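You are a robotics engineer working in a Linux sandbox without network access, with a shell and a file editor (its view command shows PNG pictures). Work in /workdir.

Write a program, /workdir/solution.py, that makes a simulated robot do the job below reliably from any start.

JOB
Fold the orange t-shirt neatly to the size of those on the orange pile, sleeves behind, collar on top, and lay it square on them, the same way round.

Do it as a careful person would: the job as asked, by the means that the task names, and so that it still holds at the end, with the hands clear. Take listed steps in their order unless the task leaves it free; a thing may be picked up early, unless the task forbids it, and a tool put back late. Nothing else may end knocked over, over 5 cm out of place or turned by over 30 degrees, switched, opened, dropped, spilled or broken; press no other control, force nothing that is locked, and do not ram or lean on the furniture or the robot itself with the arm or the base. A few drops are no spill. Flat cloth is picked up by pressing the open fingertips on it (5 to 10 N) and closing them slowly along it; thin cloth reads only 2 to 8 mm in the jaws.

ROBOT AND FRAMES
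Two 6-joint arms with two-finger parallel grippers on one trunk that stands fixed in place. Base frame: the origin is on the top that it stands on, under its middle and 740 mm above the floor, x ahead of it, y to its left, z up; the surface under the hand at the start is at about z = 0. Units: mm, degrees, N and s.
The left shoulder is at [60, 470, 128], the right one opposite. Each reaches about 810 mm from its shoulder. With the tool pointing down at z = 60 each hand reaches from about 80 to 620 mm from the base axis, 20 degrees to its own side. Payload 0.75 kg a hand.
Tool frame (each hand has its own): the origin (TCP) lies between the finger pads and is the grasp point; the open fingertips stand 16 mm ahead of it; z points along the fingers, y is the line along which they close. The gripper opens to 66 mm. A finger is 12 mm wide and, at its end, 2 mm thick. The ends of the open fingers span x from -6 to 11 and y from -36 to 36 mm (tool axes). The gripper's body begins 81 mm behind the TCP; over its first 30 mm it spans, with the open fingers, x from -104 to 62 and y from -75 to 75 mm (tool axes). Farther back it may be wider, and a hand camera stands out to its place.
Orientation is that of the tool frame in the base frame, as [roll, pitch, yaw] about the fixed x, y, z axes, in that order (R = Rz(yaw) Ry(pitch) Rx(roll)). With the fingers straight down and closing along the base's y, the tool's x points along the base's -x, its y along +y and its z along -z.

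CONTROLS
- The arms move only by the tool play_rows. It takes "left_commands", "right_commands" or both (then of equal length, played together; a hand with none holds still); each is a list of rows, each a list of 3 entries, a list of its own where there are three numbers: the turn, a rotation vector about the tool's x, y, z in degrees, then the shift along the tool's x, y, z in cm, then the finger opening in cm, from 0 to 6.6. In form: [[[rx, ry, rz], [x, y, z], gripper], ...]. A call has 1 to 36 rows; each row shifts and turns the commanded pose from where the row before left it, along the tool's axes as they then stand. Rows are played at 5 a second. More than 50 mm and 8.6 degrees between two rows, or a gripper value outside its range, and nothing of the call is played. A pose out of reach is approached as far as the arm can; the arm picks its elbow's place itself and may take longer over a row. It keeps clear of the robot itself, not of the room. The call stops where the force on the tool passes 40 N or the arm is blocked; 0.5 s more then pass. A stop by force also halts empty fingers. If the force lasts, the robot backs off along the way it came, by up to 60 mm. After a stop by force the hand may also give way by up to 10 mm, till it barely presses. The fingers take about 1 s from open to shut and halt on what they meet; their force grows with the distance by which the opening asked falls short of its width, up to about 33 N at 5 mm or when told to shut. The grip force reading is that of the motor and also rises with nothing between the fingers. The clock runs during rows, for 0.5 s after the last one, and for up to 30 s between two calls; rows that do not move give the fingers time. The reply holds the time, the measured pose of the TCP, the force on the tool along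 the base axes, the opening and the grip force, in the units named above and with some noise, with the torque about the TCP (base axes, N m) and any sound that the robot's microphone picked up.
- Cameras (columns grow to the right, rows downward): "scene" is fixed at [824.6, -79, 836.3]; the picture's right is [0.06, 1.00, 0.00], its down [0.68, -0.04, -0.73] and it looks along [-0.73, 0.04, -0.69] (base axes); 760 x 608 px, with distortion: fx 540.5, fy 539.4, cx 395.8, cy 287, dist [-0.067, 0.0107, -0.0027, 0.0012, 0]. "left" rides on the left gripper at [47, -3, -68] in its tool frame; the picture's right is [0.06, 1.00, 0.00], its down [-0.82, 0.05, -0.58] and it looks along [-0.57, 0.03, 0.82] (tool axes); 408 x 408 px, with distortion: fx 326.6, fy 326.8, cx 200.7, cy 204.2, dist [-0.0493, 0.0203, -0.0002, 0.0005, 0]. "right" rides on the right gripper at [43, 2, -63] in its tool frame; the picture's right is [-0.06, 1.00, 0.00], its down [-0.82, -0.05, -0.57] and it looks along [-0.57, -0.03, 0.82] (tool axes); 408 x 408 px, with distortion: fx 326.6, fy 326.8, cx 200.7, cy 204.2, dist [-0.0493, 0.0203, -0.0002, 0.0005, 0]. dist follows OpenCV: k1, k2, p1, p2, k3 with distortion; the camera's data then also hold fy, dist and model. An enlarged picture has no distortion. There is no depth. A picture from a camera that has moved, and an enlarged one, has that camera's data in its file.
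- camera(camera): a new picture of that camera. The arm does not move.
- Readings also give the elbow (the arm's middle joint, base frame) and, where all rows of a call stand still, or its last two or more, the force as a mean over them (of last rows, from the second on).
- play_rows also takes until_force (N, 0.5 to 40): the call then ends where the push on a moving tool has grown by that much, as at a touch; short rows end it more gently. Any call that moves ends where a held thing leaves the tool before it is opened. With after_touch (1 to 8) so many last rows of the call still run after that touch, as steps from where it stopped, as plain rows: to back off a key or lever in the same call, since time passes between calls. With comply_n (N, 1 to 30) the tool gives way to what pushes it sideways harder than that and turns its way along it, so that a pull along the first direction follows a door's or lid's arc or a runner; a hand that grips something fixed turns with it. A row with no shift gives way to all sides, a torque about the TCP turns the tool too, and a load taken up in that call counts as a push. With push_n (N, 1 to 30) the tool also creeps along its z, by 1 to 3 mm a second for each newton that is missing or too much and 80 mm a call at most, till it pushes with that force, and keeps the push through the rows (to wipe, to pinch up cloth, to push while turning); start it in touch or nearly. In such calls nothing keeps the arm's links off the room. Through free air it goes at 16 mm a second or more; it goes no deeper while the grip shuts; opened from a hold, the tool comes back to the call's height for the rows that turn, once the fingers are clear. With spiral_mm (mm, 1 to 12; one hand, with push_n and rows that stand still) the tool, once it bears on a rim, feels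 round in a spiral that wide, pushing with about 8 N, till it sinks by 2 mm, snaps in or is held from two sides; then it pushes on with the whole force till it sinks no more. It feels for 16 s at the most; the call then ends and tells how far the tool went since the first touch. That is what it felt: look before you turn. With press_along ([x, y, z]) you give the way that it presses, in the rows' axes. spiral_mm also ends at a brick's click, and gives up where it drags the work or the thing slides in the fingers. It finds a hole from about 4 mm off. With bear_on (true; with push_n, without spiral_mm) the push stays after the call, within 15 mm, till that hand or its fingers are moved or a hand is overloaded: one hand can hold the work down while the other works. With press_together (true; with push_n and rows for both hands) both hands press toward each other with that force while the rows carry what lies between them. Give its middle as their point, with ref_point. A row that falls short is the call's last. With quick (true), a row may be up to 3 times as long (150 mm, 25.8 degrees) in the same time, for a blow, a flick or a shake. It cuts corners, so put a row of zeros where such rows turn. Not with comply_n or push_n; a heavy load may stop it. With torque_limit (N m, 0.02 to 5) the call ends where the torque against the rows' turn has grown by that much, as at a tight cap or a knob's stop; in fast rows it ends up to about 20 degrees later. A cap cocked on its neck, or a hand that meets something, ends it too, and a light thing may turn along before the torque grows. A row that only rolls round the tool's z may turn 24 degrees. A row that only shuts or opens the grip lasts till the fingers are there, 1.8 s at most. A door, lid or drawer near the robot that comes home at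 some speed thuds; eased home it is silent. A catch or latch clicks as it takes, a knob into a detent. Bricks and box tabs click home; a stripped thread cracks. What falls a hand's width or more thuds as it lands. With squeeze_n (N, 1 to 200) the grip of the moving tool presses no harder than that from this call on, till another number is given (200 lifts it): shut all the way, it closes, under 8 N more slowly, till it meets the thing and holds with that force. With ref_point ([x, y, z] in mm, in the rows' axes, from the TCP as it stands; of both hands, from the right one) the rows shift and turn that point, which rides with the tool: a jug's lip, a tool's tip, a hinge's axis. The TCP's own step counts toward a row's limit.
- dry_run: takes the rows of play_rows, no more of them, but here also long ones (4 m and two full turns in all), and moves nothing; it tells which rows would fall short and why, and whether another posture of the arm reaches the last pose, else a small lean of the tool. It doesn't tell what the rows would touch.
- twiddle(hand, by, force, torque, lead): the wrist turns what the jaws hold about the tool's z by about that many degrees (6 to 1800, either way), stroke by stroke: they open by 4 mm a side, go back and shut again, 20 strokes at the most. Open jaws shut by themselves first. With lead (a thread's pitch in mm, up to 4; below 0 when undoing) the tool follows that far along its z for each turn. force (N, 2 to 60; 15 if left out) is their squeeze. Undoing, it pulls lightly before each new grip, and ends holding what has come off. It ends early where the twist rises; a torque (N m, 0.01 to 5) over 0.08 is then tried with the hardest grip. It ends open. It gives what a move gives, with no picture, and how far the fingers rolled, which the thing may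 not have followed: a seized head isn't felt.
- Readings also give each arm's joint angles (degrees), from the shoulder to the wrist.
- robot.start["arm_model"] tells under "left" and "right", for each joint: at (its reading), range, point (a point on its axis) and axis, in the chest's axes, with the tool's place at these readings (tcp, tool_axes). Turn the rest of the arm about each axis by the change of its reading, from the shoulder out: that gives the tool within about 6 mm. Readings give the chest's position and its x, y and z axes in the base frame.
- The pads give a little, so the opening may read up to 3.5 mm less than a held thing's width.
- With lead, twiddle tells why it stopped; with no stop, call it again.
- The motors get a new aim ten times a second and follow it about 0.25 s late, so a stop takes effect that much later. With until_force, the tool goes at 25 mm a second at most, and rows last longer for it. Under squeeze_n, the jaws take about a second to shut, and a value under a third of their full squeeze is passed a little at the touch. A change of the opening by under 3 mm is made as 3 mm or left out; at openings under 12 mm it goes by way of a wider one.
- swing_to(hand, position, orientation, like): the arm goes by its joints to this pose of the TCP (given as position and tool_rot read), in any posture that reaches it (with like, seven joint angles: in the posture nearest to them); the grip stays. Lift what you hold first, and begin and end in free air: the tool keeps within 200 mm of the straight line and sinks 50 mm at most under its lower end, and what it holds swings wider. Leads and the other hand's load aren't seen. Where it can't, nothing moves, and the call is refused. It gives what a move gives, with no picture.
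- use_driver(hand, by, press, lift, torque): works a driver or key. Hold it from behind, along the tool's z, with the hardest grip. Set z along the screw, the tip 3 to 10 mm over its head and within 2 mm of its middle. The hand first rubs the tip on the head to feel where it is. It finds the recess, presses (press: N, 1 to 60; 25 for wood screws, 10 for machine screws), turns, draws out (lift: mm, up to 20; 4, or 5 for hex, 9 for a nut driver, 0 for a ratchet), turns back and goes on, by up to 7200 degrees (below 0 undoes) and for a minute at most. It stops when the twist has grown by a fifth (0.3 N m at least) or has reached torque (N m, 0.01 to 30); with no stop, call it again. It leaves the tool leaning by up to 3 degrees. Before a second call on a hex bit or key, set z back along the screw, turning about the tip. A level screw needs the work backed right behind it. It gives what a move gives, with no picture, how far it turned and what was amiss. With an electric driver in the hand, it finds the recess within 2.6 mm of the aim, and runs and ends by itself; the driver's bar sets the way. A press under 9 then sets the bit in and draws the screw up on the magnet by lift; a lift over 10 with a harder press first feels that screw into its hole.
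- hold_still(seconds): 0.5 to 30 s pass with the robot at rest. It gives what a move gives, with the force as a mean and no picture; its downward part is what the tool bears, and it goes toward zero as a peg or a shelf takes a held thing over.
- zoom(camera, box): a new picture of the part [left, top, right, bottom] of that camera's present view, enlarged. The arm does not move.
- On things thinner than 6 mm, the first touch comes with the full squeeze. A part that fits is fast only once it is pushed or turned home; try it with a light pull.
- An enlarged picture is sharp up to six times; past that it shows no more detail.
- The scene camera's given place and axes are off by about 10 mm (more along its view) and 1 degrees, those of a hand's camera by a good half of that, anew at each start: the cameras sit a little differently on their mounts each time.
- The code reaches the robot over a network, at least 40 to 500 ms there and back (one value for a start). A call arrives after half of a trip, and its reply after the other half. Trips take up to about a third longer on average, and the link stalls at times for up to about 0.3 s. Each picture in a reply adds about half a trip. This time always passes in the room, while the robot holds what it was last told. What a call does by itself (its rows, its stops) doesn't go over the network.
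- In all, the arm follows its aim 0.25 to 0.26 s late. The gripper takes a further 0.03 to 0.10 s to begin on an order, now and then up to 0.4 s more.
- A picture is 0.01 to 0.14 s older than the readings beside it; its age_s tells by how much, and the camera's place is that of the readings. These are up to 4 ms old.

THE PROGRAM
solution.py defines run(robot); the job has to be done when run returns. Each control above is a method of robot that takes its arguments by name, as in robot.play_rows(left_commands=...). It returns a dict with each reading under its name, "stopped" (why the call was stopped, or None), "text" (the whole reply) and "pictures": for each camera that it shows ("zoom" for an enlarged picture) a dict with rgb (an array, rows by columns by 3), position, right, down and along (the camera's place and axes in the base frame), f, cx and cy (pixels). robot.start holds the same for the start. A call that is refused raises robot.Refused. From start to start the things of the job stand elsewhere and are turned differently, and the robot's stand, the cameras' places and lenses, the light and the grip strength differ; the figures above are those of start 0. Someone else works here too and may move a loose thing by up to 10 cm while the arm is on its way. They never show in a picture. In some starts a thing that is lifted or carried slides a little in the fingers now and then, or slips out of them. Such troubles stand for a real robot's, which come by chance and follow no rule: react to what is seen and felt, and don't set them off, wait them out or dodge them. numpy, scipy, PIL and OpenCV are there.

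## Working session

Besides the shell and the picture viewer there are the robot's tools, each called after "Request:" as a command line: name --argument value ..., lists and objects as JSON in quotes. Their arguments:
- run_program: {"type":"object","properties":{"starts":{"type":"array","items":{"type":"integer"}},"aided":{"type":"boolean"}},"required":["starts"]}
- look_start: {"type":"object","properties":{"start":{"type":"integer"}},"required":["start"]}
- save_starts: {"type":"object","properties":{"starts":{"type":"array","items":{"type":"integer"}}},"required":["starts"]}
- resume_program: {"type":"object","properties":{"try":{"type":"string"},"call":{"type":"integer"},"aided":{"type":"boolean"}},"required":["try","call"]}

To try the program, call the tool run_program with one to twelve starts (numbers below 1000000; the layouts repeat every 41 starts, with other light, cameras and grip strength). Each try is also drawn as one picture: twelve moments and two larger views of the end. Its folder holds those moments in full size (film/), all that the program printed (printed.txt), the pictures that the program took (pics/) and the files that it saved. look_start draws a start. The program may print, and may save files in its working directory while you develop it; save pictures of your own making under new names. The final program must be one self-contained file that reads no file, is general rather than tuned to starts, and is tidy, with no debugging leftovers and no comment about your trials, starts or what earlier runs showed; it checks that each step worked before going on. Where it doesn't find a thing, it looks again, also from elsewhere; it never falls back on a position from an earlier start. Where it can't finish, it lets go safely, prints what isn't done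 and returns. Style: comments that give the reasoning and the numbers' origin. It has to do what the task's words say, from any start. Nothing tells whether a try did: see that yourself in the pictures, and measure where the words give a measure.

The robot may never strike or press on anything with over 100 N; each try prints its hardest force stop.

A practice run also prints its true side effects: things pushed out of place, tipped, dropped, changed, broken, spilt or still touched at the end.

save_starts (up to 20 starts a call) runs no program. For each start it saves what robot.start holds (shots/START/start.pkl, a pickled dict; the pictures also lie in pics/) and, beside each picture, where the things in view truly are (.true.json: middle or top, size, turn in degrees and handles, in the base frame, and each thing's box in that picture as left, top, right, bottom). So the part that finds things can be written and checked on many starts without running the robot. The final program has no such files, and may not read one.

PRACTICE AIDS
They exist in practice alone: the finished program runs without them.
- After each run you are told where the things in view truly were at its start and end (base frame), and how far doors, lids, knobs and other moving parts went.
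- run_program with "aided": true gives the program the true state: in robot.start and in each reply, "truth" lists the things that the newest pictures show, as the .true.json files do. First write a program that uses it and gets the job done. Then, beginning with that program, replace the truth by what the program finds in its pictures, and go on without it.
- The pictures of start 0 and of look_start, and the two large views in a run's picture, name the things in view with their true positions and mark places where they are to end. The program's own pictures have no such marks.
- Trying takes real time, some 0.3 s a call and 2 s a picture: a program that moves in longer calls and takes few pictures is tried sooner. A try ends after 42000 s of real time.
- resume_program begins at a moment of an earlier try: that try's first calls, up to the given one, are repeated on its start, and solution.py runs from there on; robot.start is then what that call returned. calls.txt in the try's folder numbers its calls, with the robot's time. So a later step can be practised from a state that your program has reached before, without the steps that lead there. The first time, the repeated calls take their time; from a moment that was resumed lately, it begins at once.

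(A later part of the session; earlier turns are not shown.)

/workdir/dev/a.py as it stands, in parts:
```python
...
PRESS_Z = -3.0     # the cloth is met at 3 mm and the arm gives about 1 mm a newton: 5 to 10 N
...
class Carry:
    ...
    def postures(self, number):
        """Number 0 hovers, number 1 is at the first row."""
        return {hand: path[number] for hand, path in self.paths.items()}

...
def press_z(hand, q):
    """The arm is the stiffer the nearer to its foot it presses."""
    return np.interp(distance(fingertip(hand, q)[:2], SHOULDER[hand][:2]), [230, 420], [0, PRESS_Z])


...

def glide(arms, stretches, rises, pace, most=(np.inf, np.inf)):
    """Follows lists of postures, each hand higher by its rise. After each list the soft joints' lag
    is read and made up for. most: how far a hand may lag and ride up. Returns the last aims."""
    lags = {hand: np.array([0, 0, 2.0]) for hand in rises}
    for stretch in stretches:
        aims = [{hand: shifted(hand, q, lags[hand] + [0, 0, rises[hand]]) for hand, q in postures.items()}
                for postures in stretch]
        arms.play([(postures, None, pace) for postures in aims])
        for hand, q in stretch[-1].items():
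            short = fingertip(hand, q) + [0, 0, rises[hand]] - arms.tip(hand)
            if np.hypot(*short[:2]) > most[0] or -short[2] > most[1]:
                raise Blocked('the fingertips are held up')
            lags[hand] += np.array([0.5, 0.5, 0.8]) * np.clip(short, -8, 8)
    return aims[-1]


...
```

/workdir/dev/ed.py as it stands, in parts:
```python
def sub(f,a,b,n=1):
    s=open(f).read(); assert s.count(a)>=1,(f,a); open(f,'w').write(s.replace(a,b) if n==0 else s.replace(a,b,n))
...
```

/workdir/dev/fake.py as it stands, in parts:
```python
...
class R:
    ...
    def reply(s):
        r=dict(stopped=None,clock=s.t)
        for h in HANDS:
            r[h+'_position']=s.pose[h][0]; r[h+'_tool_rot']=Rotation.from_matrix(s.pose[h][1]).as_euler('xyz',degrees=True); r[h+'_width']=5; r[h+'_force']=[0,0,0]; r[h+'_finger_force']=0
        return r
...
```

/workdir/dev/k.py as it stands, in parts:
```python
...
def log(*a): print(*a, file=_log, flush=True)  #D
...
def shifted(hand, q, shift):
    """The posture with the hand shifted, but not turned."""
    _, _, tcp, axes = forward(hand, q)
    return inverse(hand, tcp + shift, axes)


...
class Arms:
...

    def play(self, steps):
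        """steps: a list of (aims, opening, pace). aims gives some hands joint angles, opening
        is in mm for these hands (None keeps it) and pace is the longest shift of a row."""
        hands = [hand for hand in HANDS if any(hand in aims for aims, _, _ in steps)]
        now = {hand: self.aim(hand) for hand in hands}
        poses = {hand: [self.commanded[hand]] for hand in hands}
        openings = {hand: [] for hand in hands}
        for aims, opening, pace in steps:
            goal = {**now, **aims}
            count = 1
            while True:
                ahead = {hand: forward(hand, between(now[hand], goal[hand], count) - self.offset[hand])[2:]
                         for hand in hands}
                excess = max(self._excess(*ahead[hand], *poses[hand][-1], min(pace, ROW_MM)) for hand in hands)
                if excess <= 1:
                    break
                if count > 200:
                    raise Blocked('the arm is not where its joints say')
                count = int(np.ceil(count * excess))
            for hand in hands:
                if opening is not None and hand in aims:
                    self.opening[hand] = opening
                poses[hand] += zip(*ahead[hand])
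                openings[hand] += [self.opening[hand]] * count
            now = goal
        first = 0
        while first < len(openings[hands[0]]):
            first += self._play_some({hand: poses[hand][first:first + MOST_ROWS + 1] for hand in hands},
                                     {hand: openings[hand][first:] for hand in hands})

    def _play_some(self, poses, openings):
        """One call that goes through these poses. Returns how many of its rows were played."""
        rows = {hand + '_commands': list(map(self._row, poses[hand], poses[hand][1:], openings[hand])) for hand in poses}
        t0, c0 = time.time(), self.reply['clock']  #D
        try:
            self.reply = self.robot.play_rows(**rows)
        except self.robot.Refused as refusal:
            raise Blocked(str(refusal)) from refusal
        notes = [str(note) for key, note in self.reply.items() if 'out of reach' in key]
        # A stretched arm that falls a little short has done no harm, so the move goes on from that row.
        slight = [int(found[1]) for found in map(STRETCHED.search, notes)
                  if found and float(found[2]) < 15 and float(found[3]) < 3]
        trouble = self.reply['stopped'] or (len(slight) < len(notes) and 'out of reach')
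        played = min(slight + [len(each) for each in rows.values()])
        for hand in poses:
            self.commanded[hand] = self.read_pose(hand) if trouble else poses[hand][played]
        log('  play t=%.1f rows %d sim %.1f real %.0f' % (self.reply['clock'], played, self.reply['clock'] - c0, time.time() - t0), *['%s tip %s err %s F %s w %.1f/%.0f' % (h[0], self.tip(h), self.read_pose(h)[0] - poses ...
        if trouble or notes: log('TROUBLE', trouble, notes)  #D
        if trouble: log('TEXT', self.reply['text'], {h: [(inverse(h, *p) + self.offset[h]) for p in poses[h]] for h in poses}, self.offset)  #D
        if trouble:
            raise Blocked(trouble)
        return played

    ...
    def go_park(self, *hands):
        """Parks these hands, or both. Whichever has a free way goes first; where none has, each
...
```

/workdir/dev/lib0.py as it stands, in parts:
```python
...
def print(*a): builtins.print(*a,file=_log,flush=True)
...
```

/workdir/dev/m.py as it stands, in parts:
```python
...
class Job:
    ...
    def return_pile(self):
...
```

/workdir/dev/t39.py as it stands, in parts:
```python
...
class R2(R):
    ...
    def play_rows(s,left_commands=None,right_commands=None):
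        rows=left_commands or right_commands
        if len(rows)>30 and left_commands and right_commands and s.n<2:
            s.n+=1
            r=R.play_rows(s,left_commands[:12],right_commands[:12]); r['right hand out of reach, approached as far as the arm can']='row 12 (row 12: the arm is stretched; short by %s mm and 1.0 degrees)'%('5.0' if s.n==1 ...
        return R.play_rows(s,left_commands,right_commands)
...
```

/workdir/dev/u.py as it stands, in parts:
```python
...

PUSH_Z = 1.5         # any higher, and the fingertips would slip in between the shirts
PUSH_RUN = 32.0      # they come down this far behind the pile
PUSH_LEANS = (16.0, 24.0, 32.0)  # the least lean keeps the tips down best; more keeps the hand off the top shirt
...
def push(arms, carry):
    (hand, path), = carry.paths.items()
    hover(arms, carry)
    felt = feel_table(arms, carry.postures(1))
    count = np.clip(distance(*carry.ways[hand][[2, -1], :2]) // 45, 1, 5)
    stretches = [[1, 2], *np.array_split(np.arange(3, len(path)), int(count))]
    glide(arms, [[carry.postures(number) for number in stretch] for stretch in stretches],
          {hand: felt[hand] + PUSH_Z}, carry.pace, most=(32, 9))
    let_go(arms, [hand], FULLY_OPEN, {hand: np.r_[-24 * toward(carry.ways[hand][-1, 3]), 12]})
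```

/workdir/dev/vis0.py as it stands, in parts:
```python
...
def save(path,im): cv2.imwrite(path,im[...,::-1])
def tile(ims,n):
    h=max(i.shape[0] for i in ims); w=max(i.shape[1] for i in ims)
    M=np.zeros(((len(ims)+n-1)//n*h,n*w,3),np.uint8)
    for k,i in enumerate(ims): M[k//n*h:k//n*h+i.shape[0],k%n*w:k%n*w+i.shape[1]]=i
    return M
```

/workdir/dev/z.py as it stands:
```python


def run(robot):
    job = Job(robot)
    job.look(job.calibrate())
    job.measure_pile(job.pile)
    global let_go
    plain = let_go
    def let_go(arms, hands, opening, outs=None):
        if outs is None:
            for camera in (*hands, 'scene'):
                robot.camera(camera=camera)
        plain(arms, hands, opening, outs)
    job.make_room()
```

```bash
cd /workdir/dev; cp old/v046/solution.py ../solution.py; for s in 239 240; do grep -B14 -A28 "^TROUBLE" ../runs/047_start$s/log.txt | cut -c1-520; echo ==========; done
```

```text
  seen [ 351.8 -363.8  -49.5] 184 x 220 expected [ 328.2 -361.3  -57.9]
pile [ 351.8 -363.8  -49.5] 180 x 220 edge 628.0 [array([ 342., -370.,  -50.])]
  push to [ 304.7 -194.5 -109.5] total 10.2 lean 16.0
PUSH ['right'] 0.0 s
  play t=180.8 rows 27 sim 6.2 real 3 r tip [ 417.  -497.2  128.3] err [ 2.3 -0.2  3.2] F [ 0.8 -0.4  2.2] w 65.9/0
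  play t=182.5 rows 6 sim 1.7 real 1 r tip [ 418.4 -496.5   26.4] err [3.7 0.4 4.4] F [ 1.4 -1.6  3.5] w 65.9/0
  play t=183.7 rows 3 sim 1.2 real 1 r tip [ 414.8 -496.3   -0.1] err [4.  1.1 5.2] F [ 2.1 -0.6  6. ] w 65.9/0
  felt {'right': np.float64(-0.11444284224978496)}
  play t=184.9 rows 3 sim 1.2 real 1 r tip [ 396.5 -474.7    2.6] err [ 2.8 -2.1 -0.8] F [ 6.1 -2.1 -2. ] w 65.9/0
  play t=186.3 rows 4 sim 1.4 real 2 r tip [ 348.1 -450.2    1.7] err [ 2.8 -0.6 -0.7] F [ 6.3 -1.9 -2.7] w 65.9/0
  play t=187.7 rows 4 sim 1.4 real 2 r tip [ 307.1 -421.2    4.1] err [ 3.7 -2.6  2. ] F [ 5.2 -2.9 -1.6] w 65.9/0
  play t=189.0 rows 4 sim 1.3 real 2 r tip [ 272.9 -381.7    2.4] err [ 4.2 -3.1  2.3] F [ 5.5 -0.8 -0.9] w 65.9/0
  play t=190.4 rows 4 sim 1.4 real 2 r tip [ 248.8 -336.8    1.8] err [ 5.7 -4.2  2.5] F [ 4.3 -3.1  2. ] w 65.9/0
  play t=191.8 rows 4 sim 1.4 real 1 r tip [ 239.8 -314.6    2.3] err [ 11.7 -30.5   4.1] F [-1.2  1.5 -0.6] w 65.9/0
TROUBLE stopped in row 4 (right hand): the force on the tool passed its limit at 49 N (the readings are from after the stop); the commanded pose is now the measured one []
TEXT clock: 191.8
left_position: [312.2, 410.7, 285.2]
left_tool_rot: [-178.2, 2.8, 177.4]
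left_force: [0.7, -0.6, 0.2]
left_wrist_torque: [-0.02, 0.02, 0.05]
left_width: 65.9
left_finger_force: 0.1
left_joint angles: [12.2, -20.0, 0.0, 99.6, 1.4, 97.4, 9.7]
left_elbow: [14.1, 480.1, 429.9]
right_position: [229.2, -329.0, 16.3]
right_tool_rot: [-178.8, -14.0, 76.8]
right_force: [-1.2, 1.5, -0.6]
right_wrist_torque: [-0.02, -0.08, -0.03]
right_width: 65.9
right_finger_force: 0.1
right_joint angles: [29.7, -13.7, 0.0, 151.8, 19.7, 34.7, 117.1]
right_elbow: [49.0, -476.1, 434.0]
right joints allow a turn about the tool's z of: [50.0, -290.0]
chest position: [0.0, -0.1, 127.9]
chest axes: [[1.0, 0.0, 0.0], [0.0, 1.0, 0.0], [0.0, 0.0, 1.0]]
stops so far: 1, the hardest at 49 N
stopped in row 4 (right hand): the force on the tool passed its limit at 49 N (the readings are from after the stop); the commanded pose is now the measured one {'right': [array([ 23.6, -12. , 151.5,  24.6,  34.6, 101.4]), array([ 28.3, -12.2, 151.7,  23.3,  32.6, 109.9]), array([ 33. , -12.3, 151.8,  21.9,  30.6, 118.4]), array([ 37.3, -11.7, 151.2,  19.4,  29. , 127.7]), array([ 41.6, -11.1, 150.6,  16.9,  27.3, 137. ])]} {'left': array([ 1.4,  0. ,  0.3,  1.1,  2.8, -1.1]), 'right': array([ 1.7,  0.4, -0.3, -0.5
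BLOCKED stopped in row 4 (right hand): the force on the tool passed its limit at 49 N (the readings are from after the stop); the commanded pose is now the measured one
  play t=192.8 rows 1 sim 1.0 real 1 r tip [ 239.7 -314.7    2.3] err [-0.1  0.  -0. ] F [-0.8  1.7  0.2] w 65.9/0
  play t=194.4 rows 5 sim 1.6 real 1 r tip [ 236.  -324.7   89.6] err [-1.7 -3.2 -6.5] F [-1.1  0.2 -4.4] w 65.9/0
  play t=197.8 rows 14 sim 3.4 real 2 r tip [ 297.7 -420.2  266.3] err [-2.2 -0.2 -3.6] F [-4.4  0.5 -4.3] w 65.9/0
  play t=201.1 rows 13 sim 3.3 real 2 r tip [ 285.7 -175.3  480.2] err [ 2.4 -2.9 -4.8] F [ -5.3  -4.6 -10.8] w 65.9/0
  play t=201.9 rows 1 sim 0.8 real 0 r tip [ 285.7 -175.3  480.2] err [ 2.4 -2.9 -4.8] F [-1.9 -2.7 -4.6] w 65.9/0
==========
  play t=174.9 rows 29 sim 6.7 real 3 r tip [ 102.6 -160.2  479.8] err [-2.8  0.3 -4.7] F [ 2.5 -2.8 -5.7] w 66.0/0
  play t=175.9 rows 1 sim 1.0 real 1 r tip [ 102.6 -160.2  480.1] err [-2.8  0.3 -4.4] F [ 2.5 -3.5 -4.5] w 66.0/0
LOOK 2 pile 1 t 175.9 22:13 [([101.0, 145.0, 28.0], 73.0, 0.2)]
  seen [ 201.4 -171.2   32.2] 177 x 226 expected [ 205.6 -171.7   31.3]
pile [ 201.4 -171.2   32.2] 177 x 226 edge 636.0 []
  push to [305.  -83.7  48.2] total 12.7 lean 16.0
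PUSH ['right'] 7.2 s
  play t=190.0 rows 28 sim 14.1 real 6 r tip [  93.4 -267.4  123.1] err [ 2.3  0.3 -2. ] F [-1.6  3.8  1.6] w 66.0/0
  play t=192.0 rows 6 sim 2.0 real 1 r tip [  95.6 -267.2   23.2] err [4.5 0.4 1.2] F [-1.   1.2  2.4] w 66.0/0
  play t=193.5 rows 3 sim 1.5 real 1 r tip [  92.9 -267.5    2. ] err [6.6 0.4 2.2] F [ 1.6 -1.4 13.5] w 65.4/0
  felt {'right': np.float64(2.0452508633367295)}
  play t=195.1 rows 3 sim 1.6 real 1 r tip [ 117.7 -256.3    3.3] err [-0.4 -5.6 -2.3] F [ -7.9 -10.3   9.2] w 65.7/0
  play t=196.9 rows 5 sim 1.8 real 2 r tip [ 182.2 -224.8    3.5] err [-2.5 -6.3 -2.2] F [-4.7 -5.6  1.9] w 66.0/0
  play t=198.2 rows 5 sim 1.3 real 2 r tip [ 193.  -215.5    3.5] err [-55.2 -36.7  -2. ] F [ 3.1  4.6 -0.5] w 66.0/0
TROUBLE stopped in row 3 (right hand): the force on the tool passed its limit at 48 N (the readings are from after the stop); the commanded pose is now the measured one []
TEXT clock: 198.2
left_position: [304.3, 413.0, 286.9]
left_tool_rot: [-177.1, 0.2, -178.2]
left_force: [2.8, -0.1, 1.9]
left_wrist_torque: [0.02, 0.08, -0.05]
left_width: 66.0
left_finger_force: 0.1
left_joint angles: [10.9, -20.0, 0.0, 99.2, 2.9, 100.0, 13.2]
left_elbow: [13.9, 478.9, 430.1]
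right_position: [191.1, -216.9, 17.7]
right_tool_rot: [-177.7, 14.6, -131.7]
right_force: [3.1, 4.6, -0.5]
right_wrist_torque: [-0.03, 0.04, -0.03]
right_width: 66.0
right_finger_force: 0.0
right_joint angles: [67.5, -4.5, 0.0, 141.9, -13.8, 30.2, 30.6]
right_elbow: [73.9, -437.1, 431.9]
right joints allow a turn about the tool's z of: [140.0, -200.0]
chest position: [0.2, -0.1, 128.1]
chest axes: [[1.0, 0.0, 0.0], [0.0, 1.0, 0.0], [0.0, 0.0, 1.0]]
stops so far: 1, the hardest at 48 N
stopped in row 3 (right hand): the force on the tool passed its limit at 48 N (the readings are from after the stop); the commanded pose is now the measured one {'right': [array([ 69.3,  -6.6, 143.5, -15.6,  30. ,  41.8]), array([ 66.6,  -4.4, 141. , -13.6,  29.5,  35.9]), array([ 64.4,  -2.5, 138.8, -11.6,  29.3,  30.4]), array([ 62.3,  -0.6, 136.4,  -9.7,  29.3,  25.2]), array([ 60.6,   1.3, 133.8,  -7.8,  29.5,  20.3]), array([ 59. ,   3.3, 131.2,  -6. ,  29.9,  15.6])]} {'left': array([-0.7,  0.3,  0. ,  2.5,  
BLOCKED stopped in row 3 (right hand): the force on the tool passed its limit at 48 N (the readings are from after the stop); the commanded pose is now the measured one
  play t=200.2 rows 1 sim 2.0 real 1 r tip [ 192.8 -215.6    3.5] err [-0.2 -0.1 -0. ] F [3.7 4.4 0.1] w 66.0/0
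  play t=202.0 rows 5 sim 1.8 real 1 r tip [ 184.2 -226.    90.9] err [-3.5 -6.1 -6.7] F [-0.4 -0.1 -3.6] w 66.0/0
  play t=204.3 rows 7 sim 2.3 real 1 r tip [ 297.7 -419.3  263.9] err [-2.   0.7 -6.1] F [-2.2  0.9 -3.2] w 66.0/0
  play t=207.6 rows 12 sim 3.3 real 2 r tip [316.3 -63.3 394. ] err [-0.2 -2.1 -6. ] F [-7.3 -7.  -7.7] w 66.0/0
  play t=208.8 rows 1 sim 1.2 real 1 r tip [316.5 -62.7 394.5] err [ 0.  -1.6 -5.5] F [-6.6 -7.1 -7.4] w 66.0/0
==========
```

```bash
cd /workdir/dev; python - <<'EOF'
import glob,cv2,numpy as np,sys
from vis0 import tile,save
ims=[]
for s in (239,240):
    fs=sorted(glob.glob(f'/workdir/runs/047_start{s}/pics/*.png')); i=max(k for k,f in enumerate(fs) if 'scene' in f)
    ims+=[cv2.resize(cv2.imread(fs[i-1]),(608,608))[...,::-1],cv2.imread(fs[i])[...,::-1]]
save('/tmp/a.png',tile(ims,2))
EOF
python - <<'EOF'
# vertical force during glides, by distance from the shoulder
import glob,re,numpy as np
R=[]
for f in glob.glob('/workdir/runs/04[257]*/log.txt')+glob.glob('/workdir/runs/039*/log.txt'):
    L=open(f).read().split('\n')
    for i,l in enumerate(L):
        if l.startswith("PUSH ['"):
            k=next((j for j in range(i,min(i+10,len(L))) if L[j].startswith('  felt')),None)
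            if k is None: continue
            felt=float(re.search(r'\((-?[\d.e-]+)\)',L[k])[1])
            for j in range(k+1,k+8):
                m=re.search(r'rows (\d+) .* (\w) tip \[(.*?)\] err \[(.*?)\] F \[(.*?)\]',L[j])
                if not m or m[1]=='1': break
                t,F=np.array(m[3].split(),float),np.array(m[5].split(),float)
                R.append([np.hypot(t[0]-60,abs(t[1]-(470 if m[2]=='l' else -470))),t[2]-felt,np.hypot(*F[:2]),F[2],t[2]])
R=np.array(R); np.set_printoptions(precision=1,suppress=True)
for a,b in ((0,250),(250,300),(300,350),(350,420),(420,500),(500,800)):
    r=R[(R[:,0]>a)&(R[:,0]<=b)]; print(a,b,len(r),'z-felt',np.percentile(r[:,1],[1,10,50,90,100]),'Fxy',np.percentile(r[:,2],[50,90,100]),'Fz',np.percentile(r[:,3],[10,50,90,100]))
EOF
```

```text
0 250 90 z-felt [-0.   1.   2.1  3.6  5.4] Fxy [ 5.   6.2 13. ] Fz [-2.4 -1.6  0.8 10.6]
250 300 123 z-felt [-0.   0.5  2.1  3.7  5.5] Fxy [ 5.1  6.5 11.3] Fz [-2.7 -0.6  1.5 15.1]
300 350 147 z-felt [-0.3  0.2  2.   3.9  6.4] Fxy [ 6.2  7.6 10.9] Fz [-2.6 -0.3  1.7  6.5]
350 420 226 z-felt [-0.7  0.1  1.5  3.2  8.1] Fxy [ 7.2  8.9 11.2] Fz [-2.3 -0.3  1.7  5.8]
420 500 174 z-felt [-0.7 -0.2  0.5  2.6  5.6] Fxy [ 9.4 12.2 21.6] Fz [-0.7  1.   3.6 17.5]
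500 800 71 z-felt [-1.4 -0.3  0.9  2.4  5.1] Fxy [10.4 14.3 16.2] Fz [0.1 2.2 5.  8.5]
```

View /tmp/a.png

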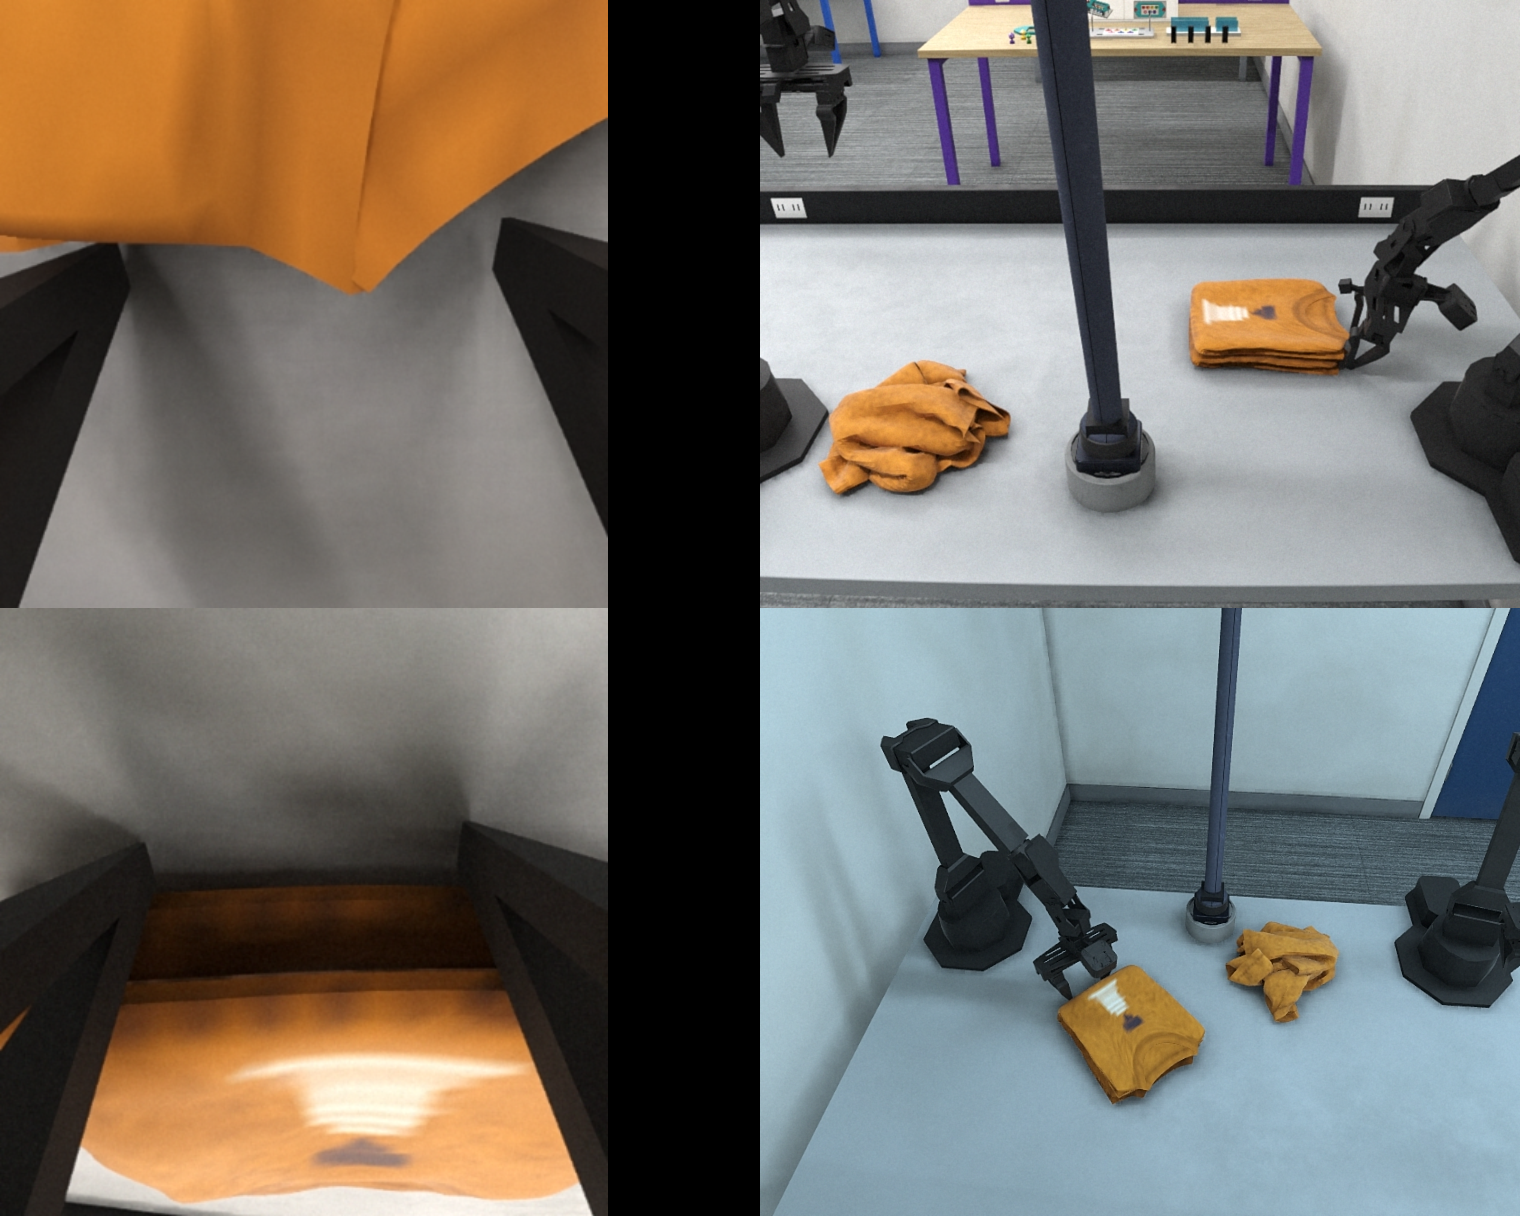

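```bash
cd /workdir/dev; cat > e32.py <<'EOF'
from ed import *
sub('k.py','''    def play(self, steps):
        """steps: a list of (aims, opening, pace). aims gives some hands joint angles, opening
        is in mm for these hands (None keeps it) and pace is the longest shift of a row."""''',
'''    def play(self, steps, **limits):
        """steps: a list of (aims, opening, pace). aims gives some hands joint angles, opening is in mm
        for these hands (None keeps it) and pace is the longest shift of a row. limits go to play_rows."""''')
sub('k.py','''{hand: openings[hand][first:] for hand in hands})''','''{hand: openings[hand][first:] for hand in hands}, limits)''')
sub('k.py','''def _play_some(self, poses, openings):''','''def _play_some(self, poses, openings, limits):''')
sub('k.py','''self.robot.play_rows(**rows)''','''self.robot.play_rows(**rows, **limits)''')
sub('k.py','''        if trouble: log('TEXT\'''','''        if limits: log('   last line', self.reply['text'].split('chest axes')[1].split(chr(10))[1:])  #D
        if trouble: log('TEXT\'''')
sub('a.py','''def glide(arms, stretches, rises, pace, most=(np.inf, np.inf)):''','''def glide(arms, stretches, rises, pace, most=(np.inf, np.inf), **limits):''')
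sub('a.py','''arms.play([(postures, None, pace) for postures in aims])''','''arms.play([(postures, None, pace) for postures in aims], **limits)''')
sub('u.py','''PUSH_Z = 1.5         # any higher, and the fingertips would slip in between the shirts
''','''PUSH_Z = 1.5         # much higher, and the fingertips would slip in between the shirts
STIFF_RISE = 2.0     # near its foot the arm is so stiff that a fingertip jams if it grazes the table
JAMMED = 24.0        # N; the pile and the joints' friction make up to 15
''')
sub('u.py','''    glide(arms, [[carry.postures(number) for number in stretch] for stretch in stretches],
          {hand: felt[hand] + PUSH_Z}, carry.pace, most=(32, 9))''',
'''    skimming = [{hand: shifted(hand, q, [0, 0, STIFF_RISE * (1 - press_z(hand, q) / PRESS_Z)])} for q in path]
    glide(arms, [[skimming[number] for number in stretch] for stretch in stretches],
          {hand: felt[hand] + PUSH_Z}, carry.pace, most=(32, 9), until_force=JAMMED)''')
EOF
PYTHONPATH=. python e32.py; cat >> z.py <<'EOF'
    with suppress(GiveUp):
        job.return_pile()
    job.arms.go_park()
EOF
./build.sh k.py v.py c.py y.py p.py s.py a.py g.py f.py u.py w.py m.py z.py; cat pushes.py
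```

```text
2550 ../solution.py
import sys,re,glob,numpy as np
np.set_printoptions(precision=0,suppress=True)
num=lambda s:[float(x) for x in re.findall(r'-?\d+\.?\d*(?:e[+-]?\d+)?',s)]
wrap=lambda a:(a+180)%360-180
run=sys.argv[1]
for d in ([f'/workdir/runs/{run}_start{s}' for s in sys.argv[2:]] or sorted(glob.glob(f'/workdir/runs/{run}_*'))):
    cur=None; to=None; hdr=False
    for l in open(d+'/log.txt'):
        if l.startswith('  push to'): to=np.array(num(l)[:3]); note=''; felt=''
        elif l.startswith('PUSH'): hand=l[7:8]
        elif l.startswith('  felt') and to is not None: felt='%.0f'%num(l.replace('float64',''))[0]
        elif l.startswith('BLOCKED'): note='BLOCK '+l[8:30].strip()
        elif l.startswith('  LAID'): print('   laid')
        elif l.startswith('pile'):
            n=num(l); p=np.array(n[:3]); T=np.array(n[6:]).reshape(-1,3)
            if to is not None:
                if not hdr: print(d.split('_')[-1]); hdr=True
                ch=to[:2]-cur[:2]; L=np.hypot(*ch); u=ch/L; e=p[:2]-to[:2]; sw=wrap(to[2]-cur[2])
                face=wrap(np.degrees(np.arctan2(u[1],u[0]))-sw/2-cur[2])
                print(f'  {hand} {cur[0]:4.0f},{cur[1]:4.0f},{cur[2]:4.0f} L{L:4.0f} sw{sw:4.0f} face{face:5.0f} felt {felt:>2} | err along {e@u:4.0f} left {e@[-u[1],u[0]]:4.0f} ang {wrap(p[2]-to[2]):4.0f} | seen-true',' '.join('%.0f,%.0f,%.0f'%(*(p-t)[:2],wrap(p[2]-t[2])) for t in T),note)
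            cur=p; to=None
```

Request:
run_program --starts '[239,240,243,53,231,232,82,88,80,66,228,145]' --aided true

```text
start 239: the program ran to its end; ended at 459 s after 243 calls; force stops 0; side effects: none; picture: runs/048_start239/film.png
truly, at the start (base frame, mm): orange t-shirt middle [65.0, 241.0, 28.0], its own corners (two of the hem, then the upper outer ends) [[0.0, 250.0, 2.0], [40.0, 167.0, 2.0], [74.0, 145.0, 1.0], [10.0, 317.0, 1.0]], the middle of its top edge [166.0, 234.0, 2.0], 20% lying open; folded orange t-shirt middle [179.0, -252.0, 31.0], turned -110.0 degrees; folded orange t-shirt middle [174.0, -257.0, 10.0], turned -112.0 degrees
truly, at the end (base frame, mm): orange t-shirt middle [65.0, 241.0, 28.0], its own corners (two of the hem, then the upper outer ends) [[0.0, 250.0, 2.0], [40.0, 167.0, 2.0], [74.0, 145.0, 1.0], [10.0, 317.0, 1.0]], the middle of its top edge [166.0, 234.0, 2.0], 20% lying open; folded orange t-shirt middle [182.0, -253.0, 31.0], turned -111.0 degrees; folded orange t-shirt middle [186.0, -251.0, 10.0], turned -113.0 degrees

start 240: the program ran to its end; ended at 700 s after 317 calls; force stops 0; side effects: none; picture: runs/048_start240/film.png
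truly, at the start (base frame, mm): orange t-shirt middle [101.0, 145.0, 28.0], its own corners (two of the hem, then the upper outer ends) [[36.0, 150.0, 2.0], [82.0, 70.0, 2.0], [117.0, 50.0, 1.0], [42.0, 217.0, 1.0]], the middle of its top edge [203.0, 145.0, 2.0], 20% lying open; folded orange t-shirt middle [207.0, -169.0, 31.0], turned -59.0 degrees; folded orange t-shirt middle [210.0, -180.0, 10.0], turned -61.0 degrees
truly, at the end (base frame, mm): orange t-shirt middle [101.0, 145.0, 28.0], its own corners (two of the hem, then the upper outer ends) [[36.0, 150.0, 2.0], [82.0, 70.0, 2.0], [117.0, 50.0, 1.0], [42.0, 217.0, 1.0]], the middle of its top edge [203.0, 145.0, 2.0], 20% lying open; folded orange t-shirt middle [203.0, -152.0, 31.0], turned -61.0 degrees; folded orange t-shirt middle [205.0, -155.0, 10.0], turned -64.0 degrees

start 243: the program ran to its end; ended at 255 s after 144 calls; force stops 0; side effects: none; picture: runs/048_start243/film.png
truly, at the start (base frame, mm): orange t-shirt middle [102.0, 139.0, 28.0], its own corners (two of the hem, then the upper outer ends) [[40.0, 159.0, 2.0], [65.0, 71.0, 2.0], [94.0, 42.0, 1.0], [62.0, 223.0, 1.0]], the middle of its top edge [201.0, 114.0, 2.0], 20% lying open; folded orange t-shirt middle [177.0, -272.0, 31.0], turned -119.0 degrees; folded orange t-shirt middle [170.0, -274.0, 10.0], turned -121.0 degrees
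truly, at the end (base frame, mm): orange t-shirt middle [102.0, 139.0, 28.0], its own corners (two of the hem, then the upper outer ends) [[40.0, 159.0, 2.0], [65.0, 71.0, 2.0], [94.0, 42.0, 1.0], [62.0, 223.0, 1.0]], the middle of its top edge [201.0, 114.0, 2.0], 20% lying open; folded orange t-shirt middle [182.0, -259.0, 31.0], turned -119.0 degrees; folded orange t-shirt middle [178.0, -264.0, 10.0], turned -121.0 degrees

start 53: the program ran to its end; ended at 459 s after 230 calls; force stops 0; side effects: none; picture: runs/048_start53/film.png
truly, at the start (base frame, mm): orange t-shirt middle [110.0, 155.0, 28.0], its own corners (two of the hem, then the upper outer ends) [[46.0, 170.0, 2.0], [79.0, 84.0, 2.0], [110.0, 58.0, 1.0], [62.0, 235.0, 1.0]], the middle of its top edge [210.0, 139.0, 2.0], 21% lying open; folded orange t-shirt middle [191.0, -237.0, 31.0], turned -120.0 degrees; folded orange t-shirt middle [183.0, -239.0, 10.0], turned -123.0 degrees
truly, at the end (base frame, mm): orange t-shirt middle [110.0, 155.0, 28.0], its own corners (two of the hem, then the upper outer ends) [[46.0, 170.0, 2.0], [79.0, 84.0, 2.0], [110.0, 58.0, 1.0], [62.0, 235.0, 1.0]], the middle of its top edge [210.0, 139.0, 2.0], 21% lying open; folded orange t-shirt middle [193.0, -243.0, 31.0], turned -122.0 degrees; folded orange t-shirt middle [193.0, -245.0, 10.0], turned -123.0 degrees

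start 231: the program ran to its end; ended at 571 s after 284 calls; force stops 0; side effects: none; picture: runs/048_start231/film.png
truly, at the start (base frame, mm): orange t-shirt middle [75.0, 187.0, 28.0], its own corners (two of the hem, then the upper outer ends) [[10.0, 196.0, 2.0], [50.0, 114.0, 2.0], [83.0, 91.0, 1.0], [20.0, 263.0, 1.0]], the middle of its top edge [176.0, 179.0, 2.0], 20% lying open
truly, at the end (base frame, mm): orange t-shirt middle [75.0, 187.0, 28.0], its own corners (two of the hem, then the upper outer ends) [[10.0, 196.0, 2.0], [50.0, 114.0, 2.0], [83.0, 91.0, 1.0], [20.0, 263.0, 1.0]], the middle of its top edge [176.0, 179.0, 2.0], 20% lying open; folded orange t-shirt middle [208.0, -74.0, 31.0], turned -59.0 degrees

start 232: the program ran to its end; ended at 542 s after 277 calls; force stops 0; side effects: none; picture: runs/048_start232/film.png
truly, at the start (base frame, mm): orange t-shirt middle [168.0, 185.0, 28.0], its own corners (two of the hem, then the upper outer ends) [[112.0, 219.0, 2.0], [115.0, 127.0, 2.0], [137.0, 93.0, 1.0], [148.0, 276.0, 1.0]], the middle of its top edge [258.0, 138.0, 2.0], 20% lying open; folded orange t-shirt middle [215.0, -248.0, 31.0], turned -78.0 degrees; folded orange t-shirt middle [217.0, -250.0, 10.0], turned -81.0 degrees
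truly, at the end (base frame, mm): orange t-shirt middle [168.0, 185.0, 28.0], its own corners (two of the hem, then the upper outer ends) [[112.0, 219.0, 2.0], [115.0, 127.0, 2.0], [137.0, 93.0, 1.0], [148.0, 276.0, 1.0]], the middle of its top edge [258.0, 138.0, 2.0], 20% lying open; folded orange t-shirt middle [239.0, -246.0, 31.0], turned -83.0 degrees; folded orange t-shirt middle [246.0, -238.0, 10.0], turned -82.0 degrees

start 82: the program ran to its end; ended at 760 s after 323 calls; force stops 0; side effects: none; picture: runs/048_start82/film.png
truly, at the start (base frame, mm): orange t-shirt middle [172.0, 59.0, 28.0], its own corners (two of the hem, then the upper outer ends) [[111.0, 81.0, 2.0], [133.0, -8.0, 2.0], [161.0, -37.0, 1.0], [134.0, 144.0, 1.0]], the middle of its top edge [270.0, 31.0, 2.0], 20% lying open; folded orange t-shirt middle [106.0, -209.0, 31.0], turned -59.0 degrees; folded orange t-shirt middle [108.0, -220.0, 10.0], turned -62.0 degrees
truly, at the end (base frame, mm): orange t-shirt middle [172.0, 59.0, 28.0], its own corners (two of the hem, then the upper outer ends) [[111.0, 81.0, 2.0], [133.0, -8.0, 2.0], [161.0, -37.0, 1.0], [134.0, 144.0, 1.0]], the middle of its top edge [270.0, 31.0, 2.0], 20% lying open; folded orange t-shirt middle [108.0, -222.0, 31.0], turned -64.0 degrees; folded orange t-shirt middle [110.0, -226.0, 10.0], turned -65.0 degrees

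start 88: the program ran to its end; ended at 326 s after 155 calls; force stops 0; side effects: none; picture: runs/048_start88/film.png
truly, at the start (base frame, mm): orange t-shirt middle [91.0, 171.0, 28.0], its own corners (two of the hem, then the upper outer ends) [[38.0, 210.0, 2.0], [35.0, 118.0, 2.0], [54.0, 82.0, 1.0], [78.0, 264.0, 1.0]], the middle of its top edge [178.0, 118.0, 2.0], 21% lying open; folded orange t-shirt middle [161.0, -274.0, 31.0], turned -107.0 degrees; folded orange t-shirt middle [157.0, -281.0, 10.0], turned -110.0 degrees
truly, at the end (base frame, mm): orange t-shirt middle [91.0, 171.0, 28.0], its own corners (two of the hem, then the upper outer ends) [[38.0, 210.0, 2.0], [35.0, 118.0, 2.0], [54.0, 82.0, 1.0], [78.0, 264.0, 1.0]], the middle of its top edge [178.0, 118.0, 2.0], 21% lying open; folded orange t-shirt middle [152.0, -271.0, 31.0], turned -110.0 degrees; folded orange t-shirt middle [152.0, -273.0, 10.0], turned -115.0 degrees

start 80: the program ran to its end; ended at 435 s after 226 calls; force stops 0; side effects: none; picture: runs/048_start80/film.png
truly, at the start (base frame, mm): orange t-shirt middle [136.0, 228.0, 28.0], its own corners (two of the hem, then the upper outer ends) [[79.0, 259.0, 2.0], [87.0, 168.0, 2.0], [111.0, 135.0, 1.0], [111.0, 318.0, 1.0]], the middle of its top edge [229.0, 187.0, 2.0], 20% lying open; folded orange t-shirt middle [222.0, -189.0, 31.0], turned -73.0 degrees; folded orange t-shirt middle [225.0, -193.0, 10.0], turned -76.0 degrees
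truly, at the end (base frame, mm): orange t-shirt middle [136.0, 228.0, 28.0], its own corners (two of the hem, then the upper outer ends) [[79.0, 259.0, 2.0], [87.0, 168.0, 2.0], [111.0, 135.0, 1.0], [111.0, 318.0, 1.0]], the middle of its top edge [229.0, 187.0, 2.0], 20% lying open; folded orange t-shirt middle [245.0, -193.0, 31.0], turned -72.0 degrees; folded orange t-shirt middle [251.0, -187.0, 10.0], turned -73.0 degrees

start 66: the program ran to its end; ended at 505 s after 259 calls; force stops 0; side effects: none; picture: runs/048_start66/film.png
truly, at the start (base frame, mm): orange t-shirt middle [144.0, 236.0, 28.0], its own corners (two of the hem, then the upper outer ends) [[84.0, 263.0, 2.0], [100.0, 172.0, 2.0], [127.0, 141.0, 1.0], [111.0, 324.0, 1.0]], the middle of its top edge [240.0, 203.0, 2.0], 20% lying open; folded orange t-shirt middle [146.0, -199.0, 31.0], turned -92.0 degrees; folded orange t-shirt middle [144.0, -210.0, 10.0], turned -95.0 degrees
truly, at the end (base frame, mm): orange t-shirt middle [144.0, 236.0, 28.0], its own corners (two of the hem, then the upper outer ends) [[84.0, 263.0, 2.0], [100.0, 172.0, 2.0], [127.0, 141.0, 1.0], [111.0, 324.0, 1.0]], the middle of its top edge [240.0, 203.0, 2.0], 20% lying open; folded orange t-shirt middle [131.0, -200.0, 31.0], turned -98.0 degrees; folded orange t-shirt middle [135.0, -206.0, 10.0], turned -98.0 degrees

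start 228: the program ran to its end; ended at 308 s after 168 calls; force stops 0; side effects: none; picture: runs/048_start228/film.png
truly, at the start (base frame, mm): orange t-shirt middle [357.0, -285.0, 28.0], its own corners (two of the hem, then the upper outer ends) [[413.0, -319.0, 2.0], [407.0, -227.0, 2.0], [385.0, -193.0, 1.0], [379.0, -376.0, 1.0]], the middle of its top edge [265.0, -241.0, 2.0], 20% lying open; folded orange t-shirt middle [247.0, 206.0, 31.0], turned 63.0 degrees; folded orange t-shirt middle [254.0, 208.0, 10.0], turned 60.0 degrees
truly, at the end (base frame, mm): orange t-shirt middle [357.0, -285.0, 28.0], its own corners (two of the hem, then the upper outer ends) [[413.0, -319.0, 2.0], [407.0, -227.0, 2.0], [385.0, -193.0, 1.0], [379.0, -376.0, 1.0]], the middle of its top edge [265.0, -241.0, 2.0], 20% lying open; folded orange t-shirt middle [248.0, 195.0, 31.0], turned 62.0 degrees; folded orange t-shirt middle [245.0, 196.0, 10.0], turned 62.0 degrees

start 145: the program ran to its end; ended at 334 s after 156 calls; force stops 0; side effects: none; picture: runs/048_start145/film.png
truly, at the start (base frame, mm): orange t-shirt middle [193.0, -220.0, 28.0], its own corners (two of the hem, then the upper outer ends) [[243.0, -262.0, 2.0], [253.0, -171.0, 2.0], [237.0, -134.0, 1.0], [199.0, -313.0, 1.0]], the middle of its top edge [111.0, -160.0, 2.0], 20% lying open
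truly, at the end (base frame, mm): orange t-shirt middle [193.0, -220.0, 28.0], its own corners (two of the hem, then the upper outer ends) [[243.0, -262.0, 2.0], [253.0, -171.0, 2.0], [237.0, -134.0, 1.0], [199.0, -313.0, 1.0]], the middle of its top edge [111.0, -160.0, 2.0], 20% lying open; folded orange t-shirt middle [276.0, 99.0, 31.0], turned 76.0 degrees; folded orange t-shirt middle [273.0, 108.0, 10.0], turned 76.0 degrees
```

```bash
cd /workdir/dev; cp old/v046/solution.py ../solution.py; grep -h "last line" ../runs/048*/log.txt | sed 's/[0-9.]\+/N/g' | sort | uniq -c | cut -c1-400; grep "^BLOCKED\|^TROUBLE\|END\|HOME" ../runs/048*/log.txt | cut -c9-260; python - <<'EOF'
import glob,re,numpy as np
R=[]
for f in glob.glob('/workdir/runs/048*/log.txt'):
    L=[l for l in open(f).read().split('\n') if 'last line' not in l]
    for i,l in enumerate(L):
        if l.startswith("PUSH ['"):
            k=next((j for j in range(i,min(i+10,len(L))) if L[j].startswith('  felt')),None)
            if k is None: continue
            felt=float(re.search(r'\((-?[\d.e-]+)\)',L[k])[1])
            for j in range(k+1,k+8):
                m=re.search(r'rows (\d+) .* (\w) tip \[(.*?)\] err \[(.*?)\] F \[(.*?)\]',L[j])
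                if not m or m[1]=='1': break
                t,F=np.array(m[3].split(),float),np.array(m[5].split(),float)
                R.append([np.hypot(t[0]-60,abs(t[1]-(470 if m[2]=='l' else -470))),t[2]-felt,np.hypot(*F[:2]),F[2],t[2]])
R=np.array(R); np.set_printoptions(precision=1,suppress=True)
for a,b in ((0,250),(250,300),(300,350),(350,420),(420,500),(500,800)):
    r=R[(R[:,0]>a)&(R[:,0]<=b)]; print(a,b,len(r),'z-felt',np.percentile(r[:,1],[1,10,50,90,100]),'Fxy',np.percentile(r[:,2],[50,90,100]),'Fz',np.percentile(r[:,3],[10,50,90,100]))
EOF
for r in 042 045 048; do python pushes.py $r | grep "err along" | sed 's/.*err along//; s/|.*//; s/left//; s/ang//' | python -c "
import sys,numpy as np; a=np.loadtxt(sys.stdin); print(len(a),a.mean(0).round(1),np.percentile(abs(a),[50,90,100],axis=0).round().tolist())"; done
```

```text
      1    last line ["stopped in row N (right hand): the force on the tool changed by as much as was asked; the commanded pose now lies on the row's line, as far along as the tool got"]
     14    last line ['hardest press of base, trunk or arm so far: N N']
    364    last line []
048_start145/log.txt:  HOME 0.67 [267.8 103.2 167.3] [279.4  96.8 166.6]
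048_start145/log.txt:  END 177 x 218 sticks 3
048_start228/log.txt:  HOME 0.60 [251.5 203.2 152.3] [251.2 191.2 152.1]
048_start228/log.txt:  END 177 x 218 sticks 2
048_start231/log.txt:  HOME 1.03 [224.3 -69.8  26.9] [204.5 -75.4  32.5]
048_start231/log.txt:  END 181 x 220 sticks 3
048_start232/log.txt:  HOME 1.23 [ 211.7 -248.4   12.2] [ 236.3 -245.8    8.3]
048_start232/log.txt:  END 177 x 220 sticks 4
048_start239/log.txt:  HOME 0.16 [ 185.1 -251.2  -18.2] [ 188.  -250.   -19.2]
048_start239/log.txt:  END 177 x 224 sticks 3
048_start240/log.txt:TROUBLE stopped in row 3 (right hand): the force on the tool changed by as much as was asked; the commanded pose now lies on the row's line, as far along as the tool got []
048_start240/log.txt:BLOCKED stopped in row 3 (right hand): the force on the tool changed by as much as was asked; the commanded pose now lies on the row's line, as far along as the tool got
048_start240/log.txt:  HOME 0.95 [ 204.2 -170.1   31.9] [ 200.6 -151.4   30.3]
048_start240/log.txt:  END 178 x 219 sticks 3
048_start243/log.txt:  HOME 0.69 [ 175.  -269.1  -28.2] [ 180.4 -256.3  -28.1]
048_start243/log.txt:  END 177 x 219 sticks 3
048_start53/log.txt:  HOME 0.41 [ 184.9 -237.5  -29.2] [ 189.5 -244.2  -30.5]
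048_start53/log.txt:  END 180 x 220 sticks 3
048_start66/log.txt:  HOME 0.64 [ 140.1 -205.    -2.6] [ 127.4 -205.2   -7.7]
048_start66/log.txt:  END 178 x 220 sticks 3
048_start80/log.txt:  HOME 1.20 [ 224.  -190.5   16.6] [ 247.9 -192.6   19. ]
048_start80/log.txt:  END 179 x 220 sticks 3
048_start82/log.txt:  HOME 0.62 [ 106.2 -209.9   31.7] [ 108.4 -222.2   27.3]
048_start82/log.txt:  END 178 x 220 sticks 2
048_start88/log.txt:  HOME 0.54 [ 158.4 -276.1  -18. ] [ 148.4 -272.2  -21. ]
048_start88/log.txt:  END 177 x 221 sticks 7
0 250 36 z-felt [0.2 0.8 3.9 5.4 6.5] Fxy [5.1 6.1 6.2] Fz [-2.2 -1.3  0.4  2.7]
250 300 51 z-felt [-0.3  1.1  3.7  5.2  6.4] Fxy [5.4 6.5 7.8] Fz [-2.3 -0.6  1.1  2.2]
300 350 67 z-felt [-0.   0.3  2.3  4.2  6.1] Fxy [ 5.9  7.4 10.2] Fz [-2.7  0.2  1.7  7.4]
350 420 74 z-felt [-0.5  0.   1.   3.   4.6] Fxy [ 6.9  9.4 10.8] Fz [-2.1  0.3  2.   5.5]
420 500 99 z-felt [-0.6 -0.2  0.5  2.5  4.5] Fxy [ 8.9 11.9 15.3] Fz [-0.1  1.2  3.5  5.8]
500 800 52 z-felt [-0.7 -0.   0.6  2.1  3.7] Fxy [10.7 14.5 16. ] Fz [0.8 2.5 4.5 5.8]
84 [ 9.4 -1.   0.5] [[8.0, 4.0, 3.0], [17.0, 14.0, 10.0], [23.0, 39.0, 34.0]]
71 [8.6 0.3 0.6] [[8.0, 4.0, 3.0], [15.0, 14.0, 8.0], [25.0, 22.0, 25.0]]
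100 [10.   1.1  0.6] [[10.0, 5.0, 4.0], [19.0, 17.0, 13.0], [51.0, 34.0, 20.0]]
```

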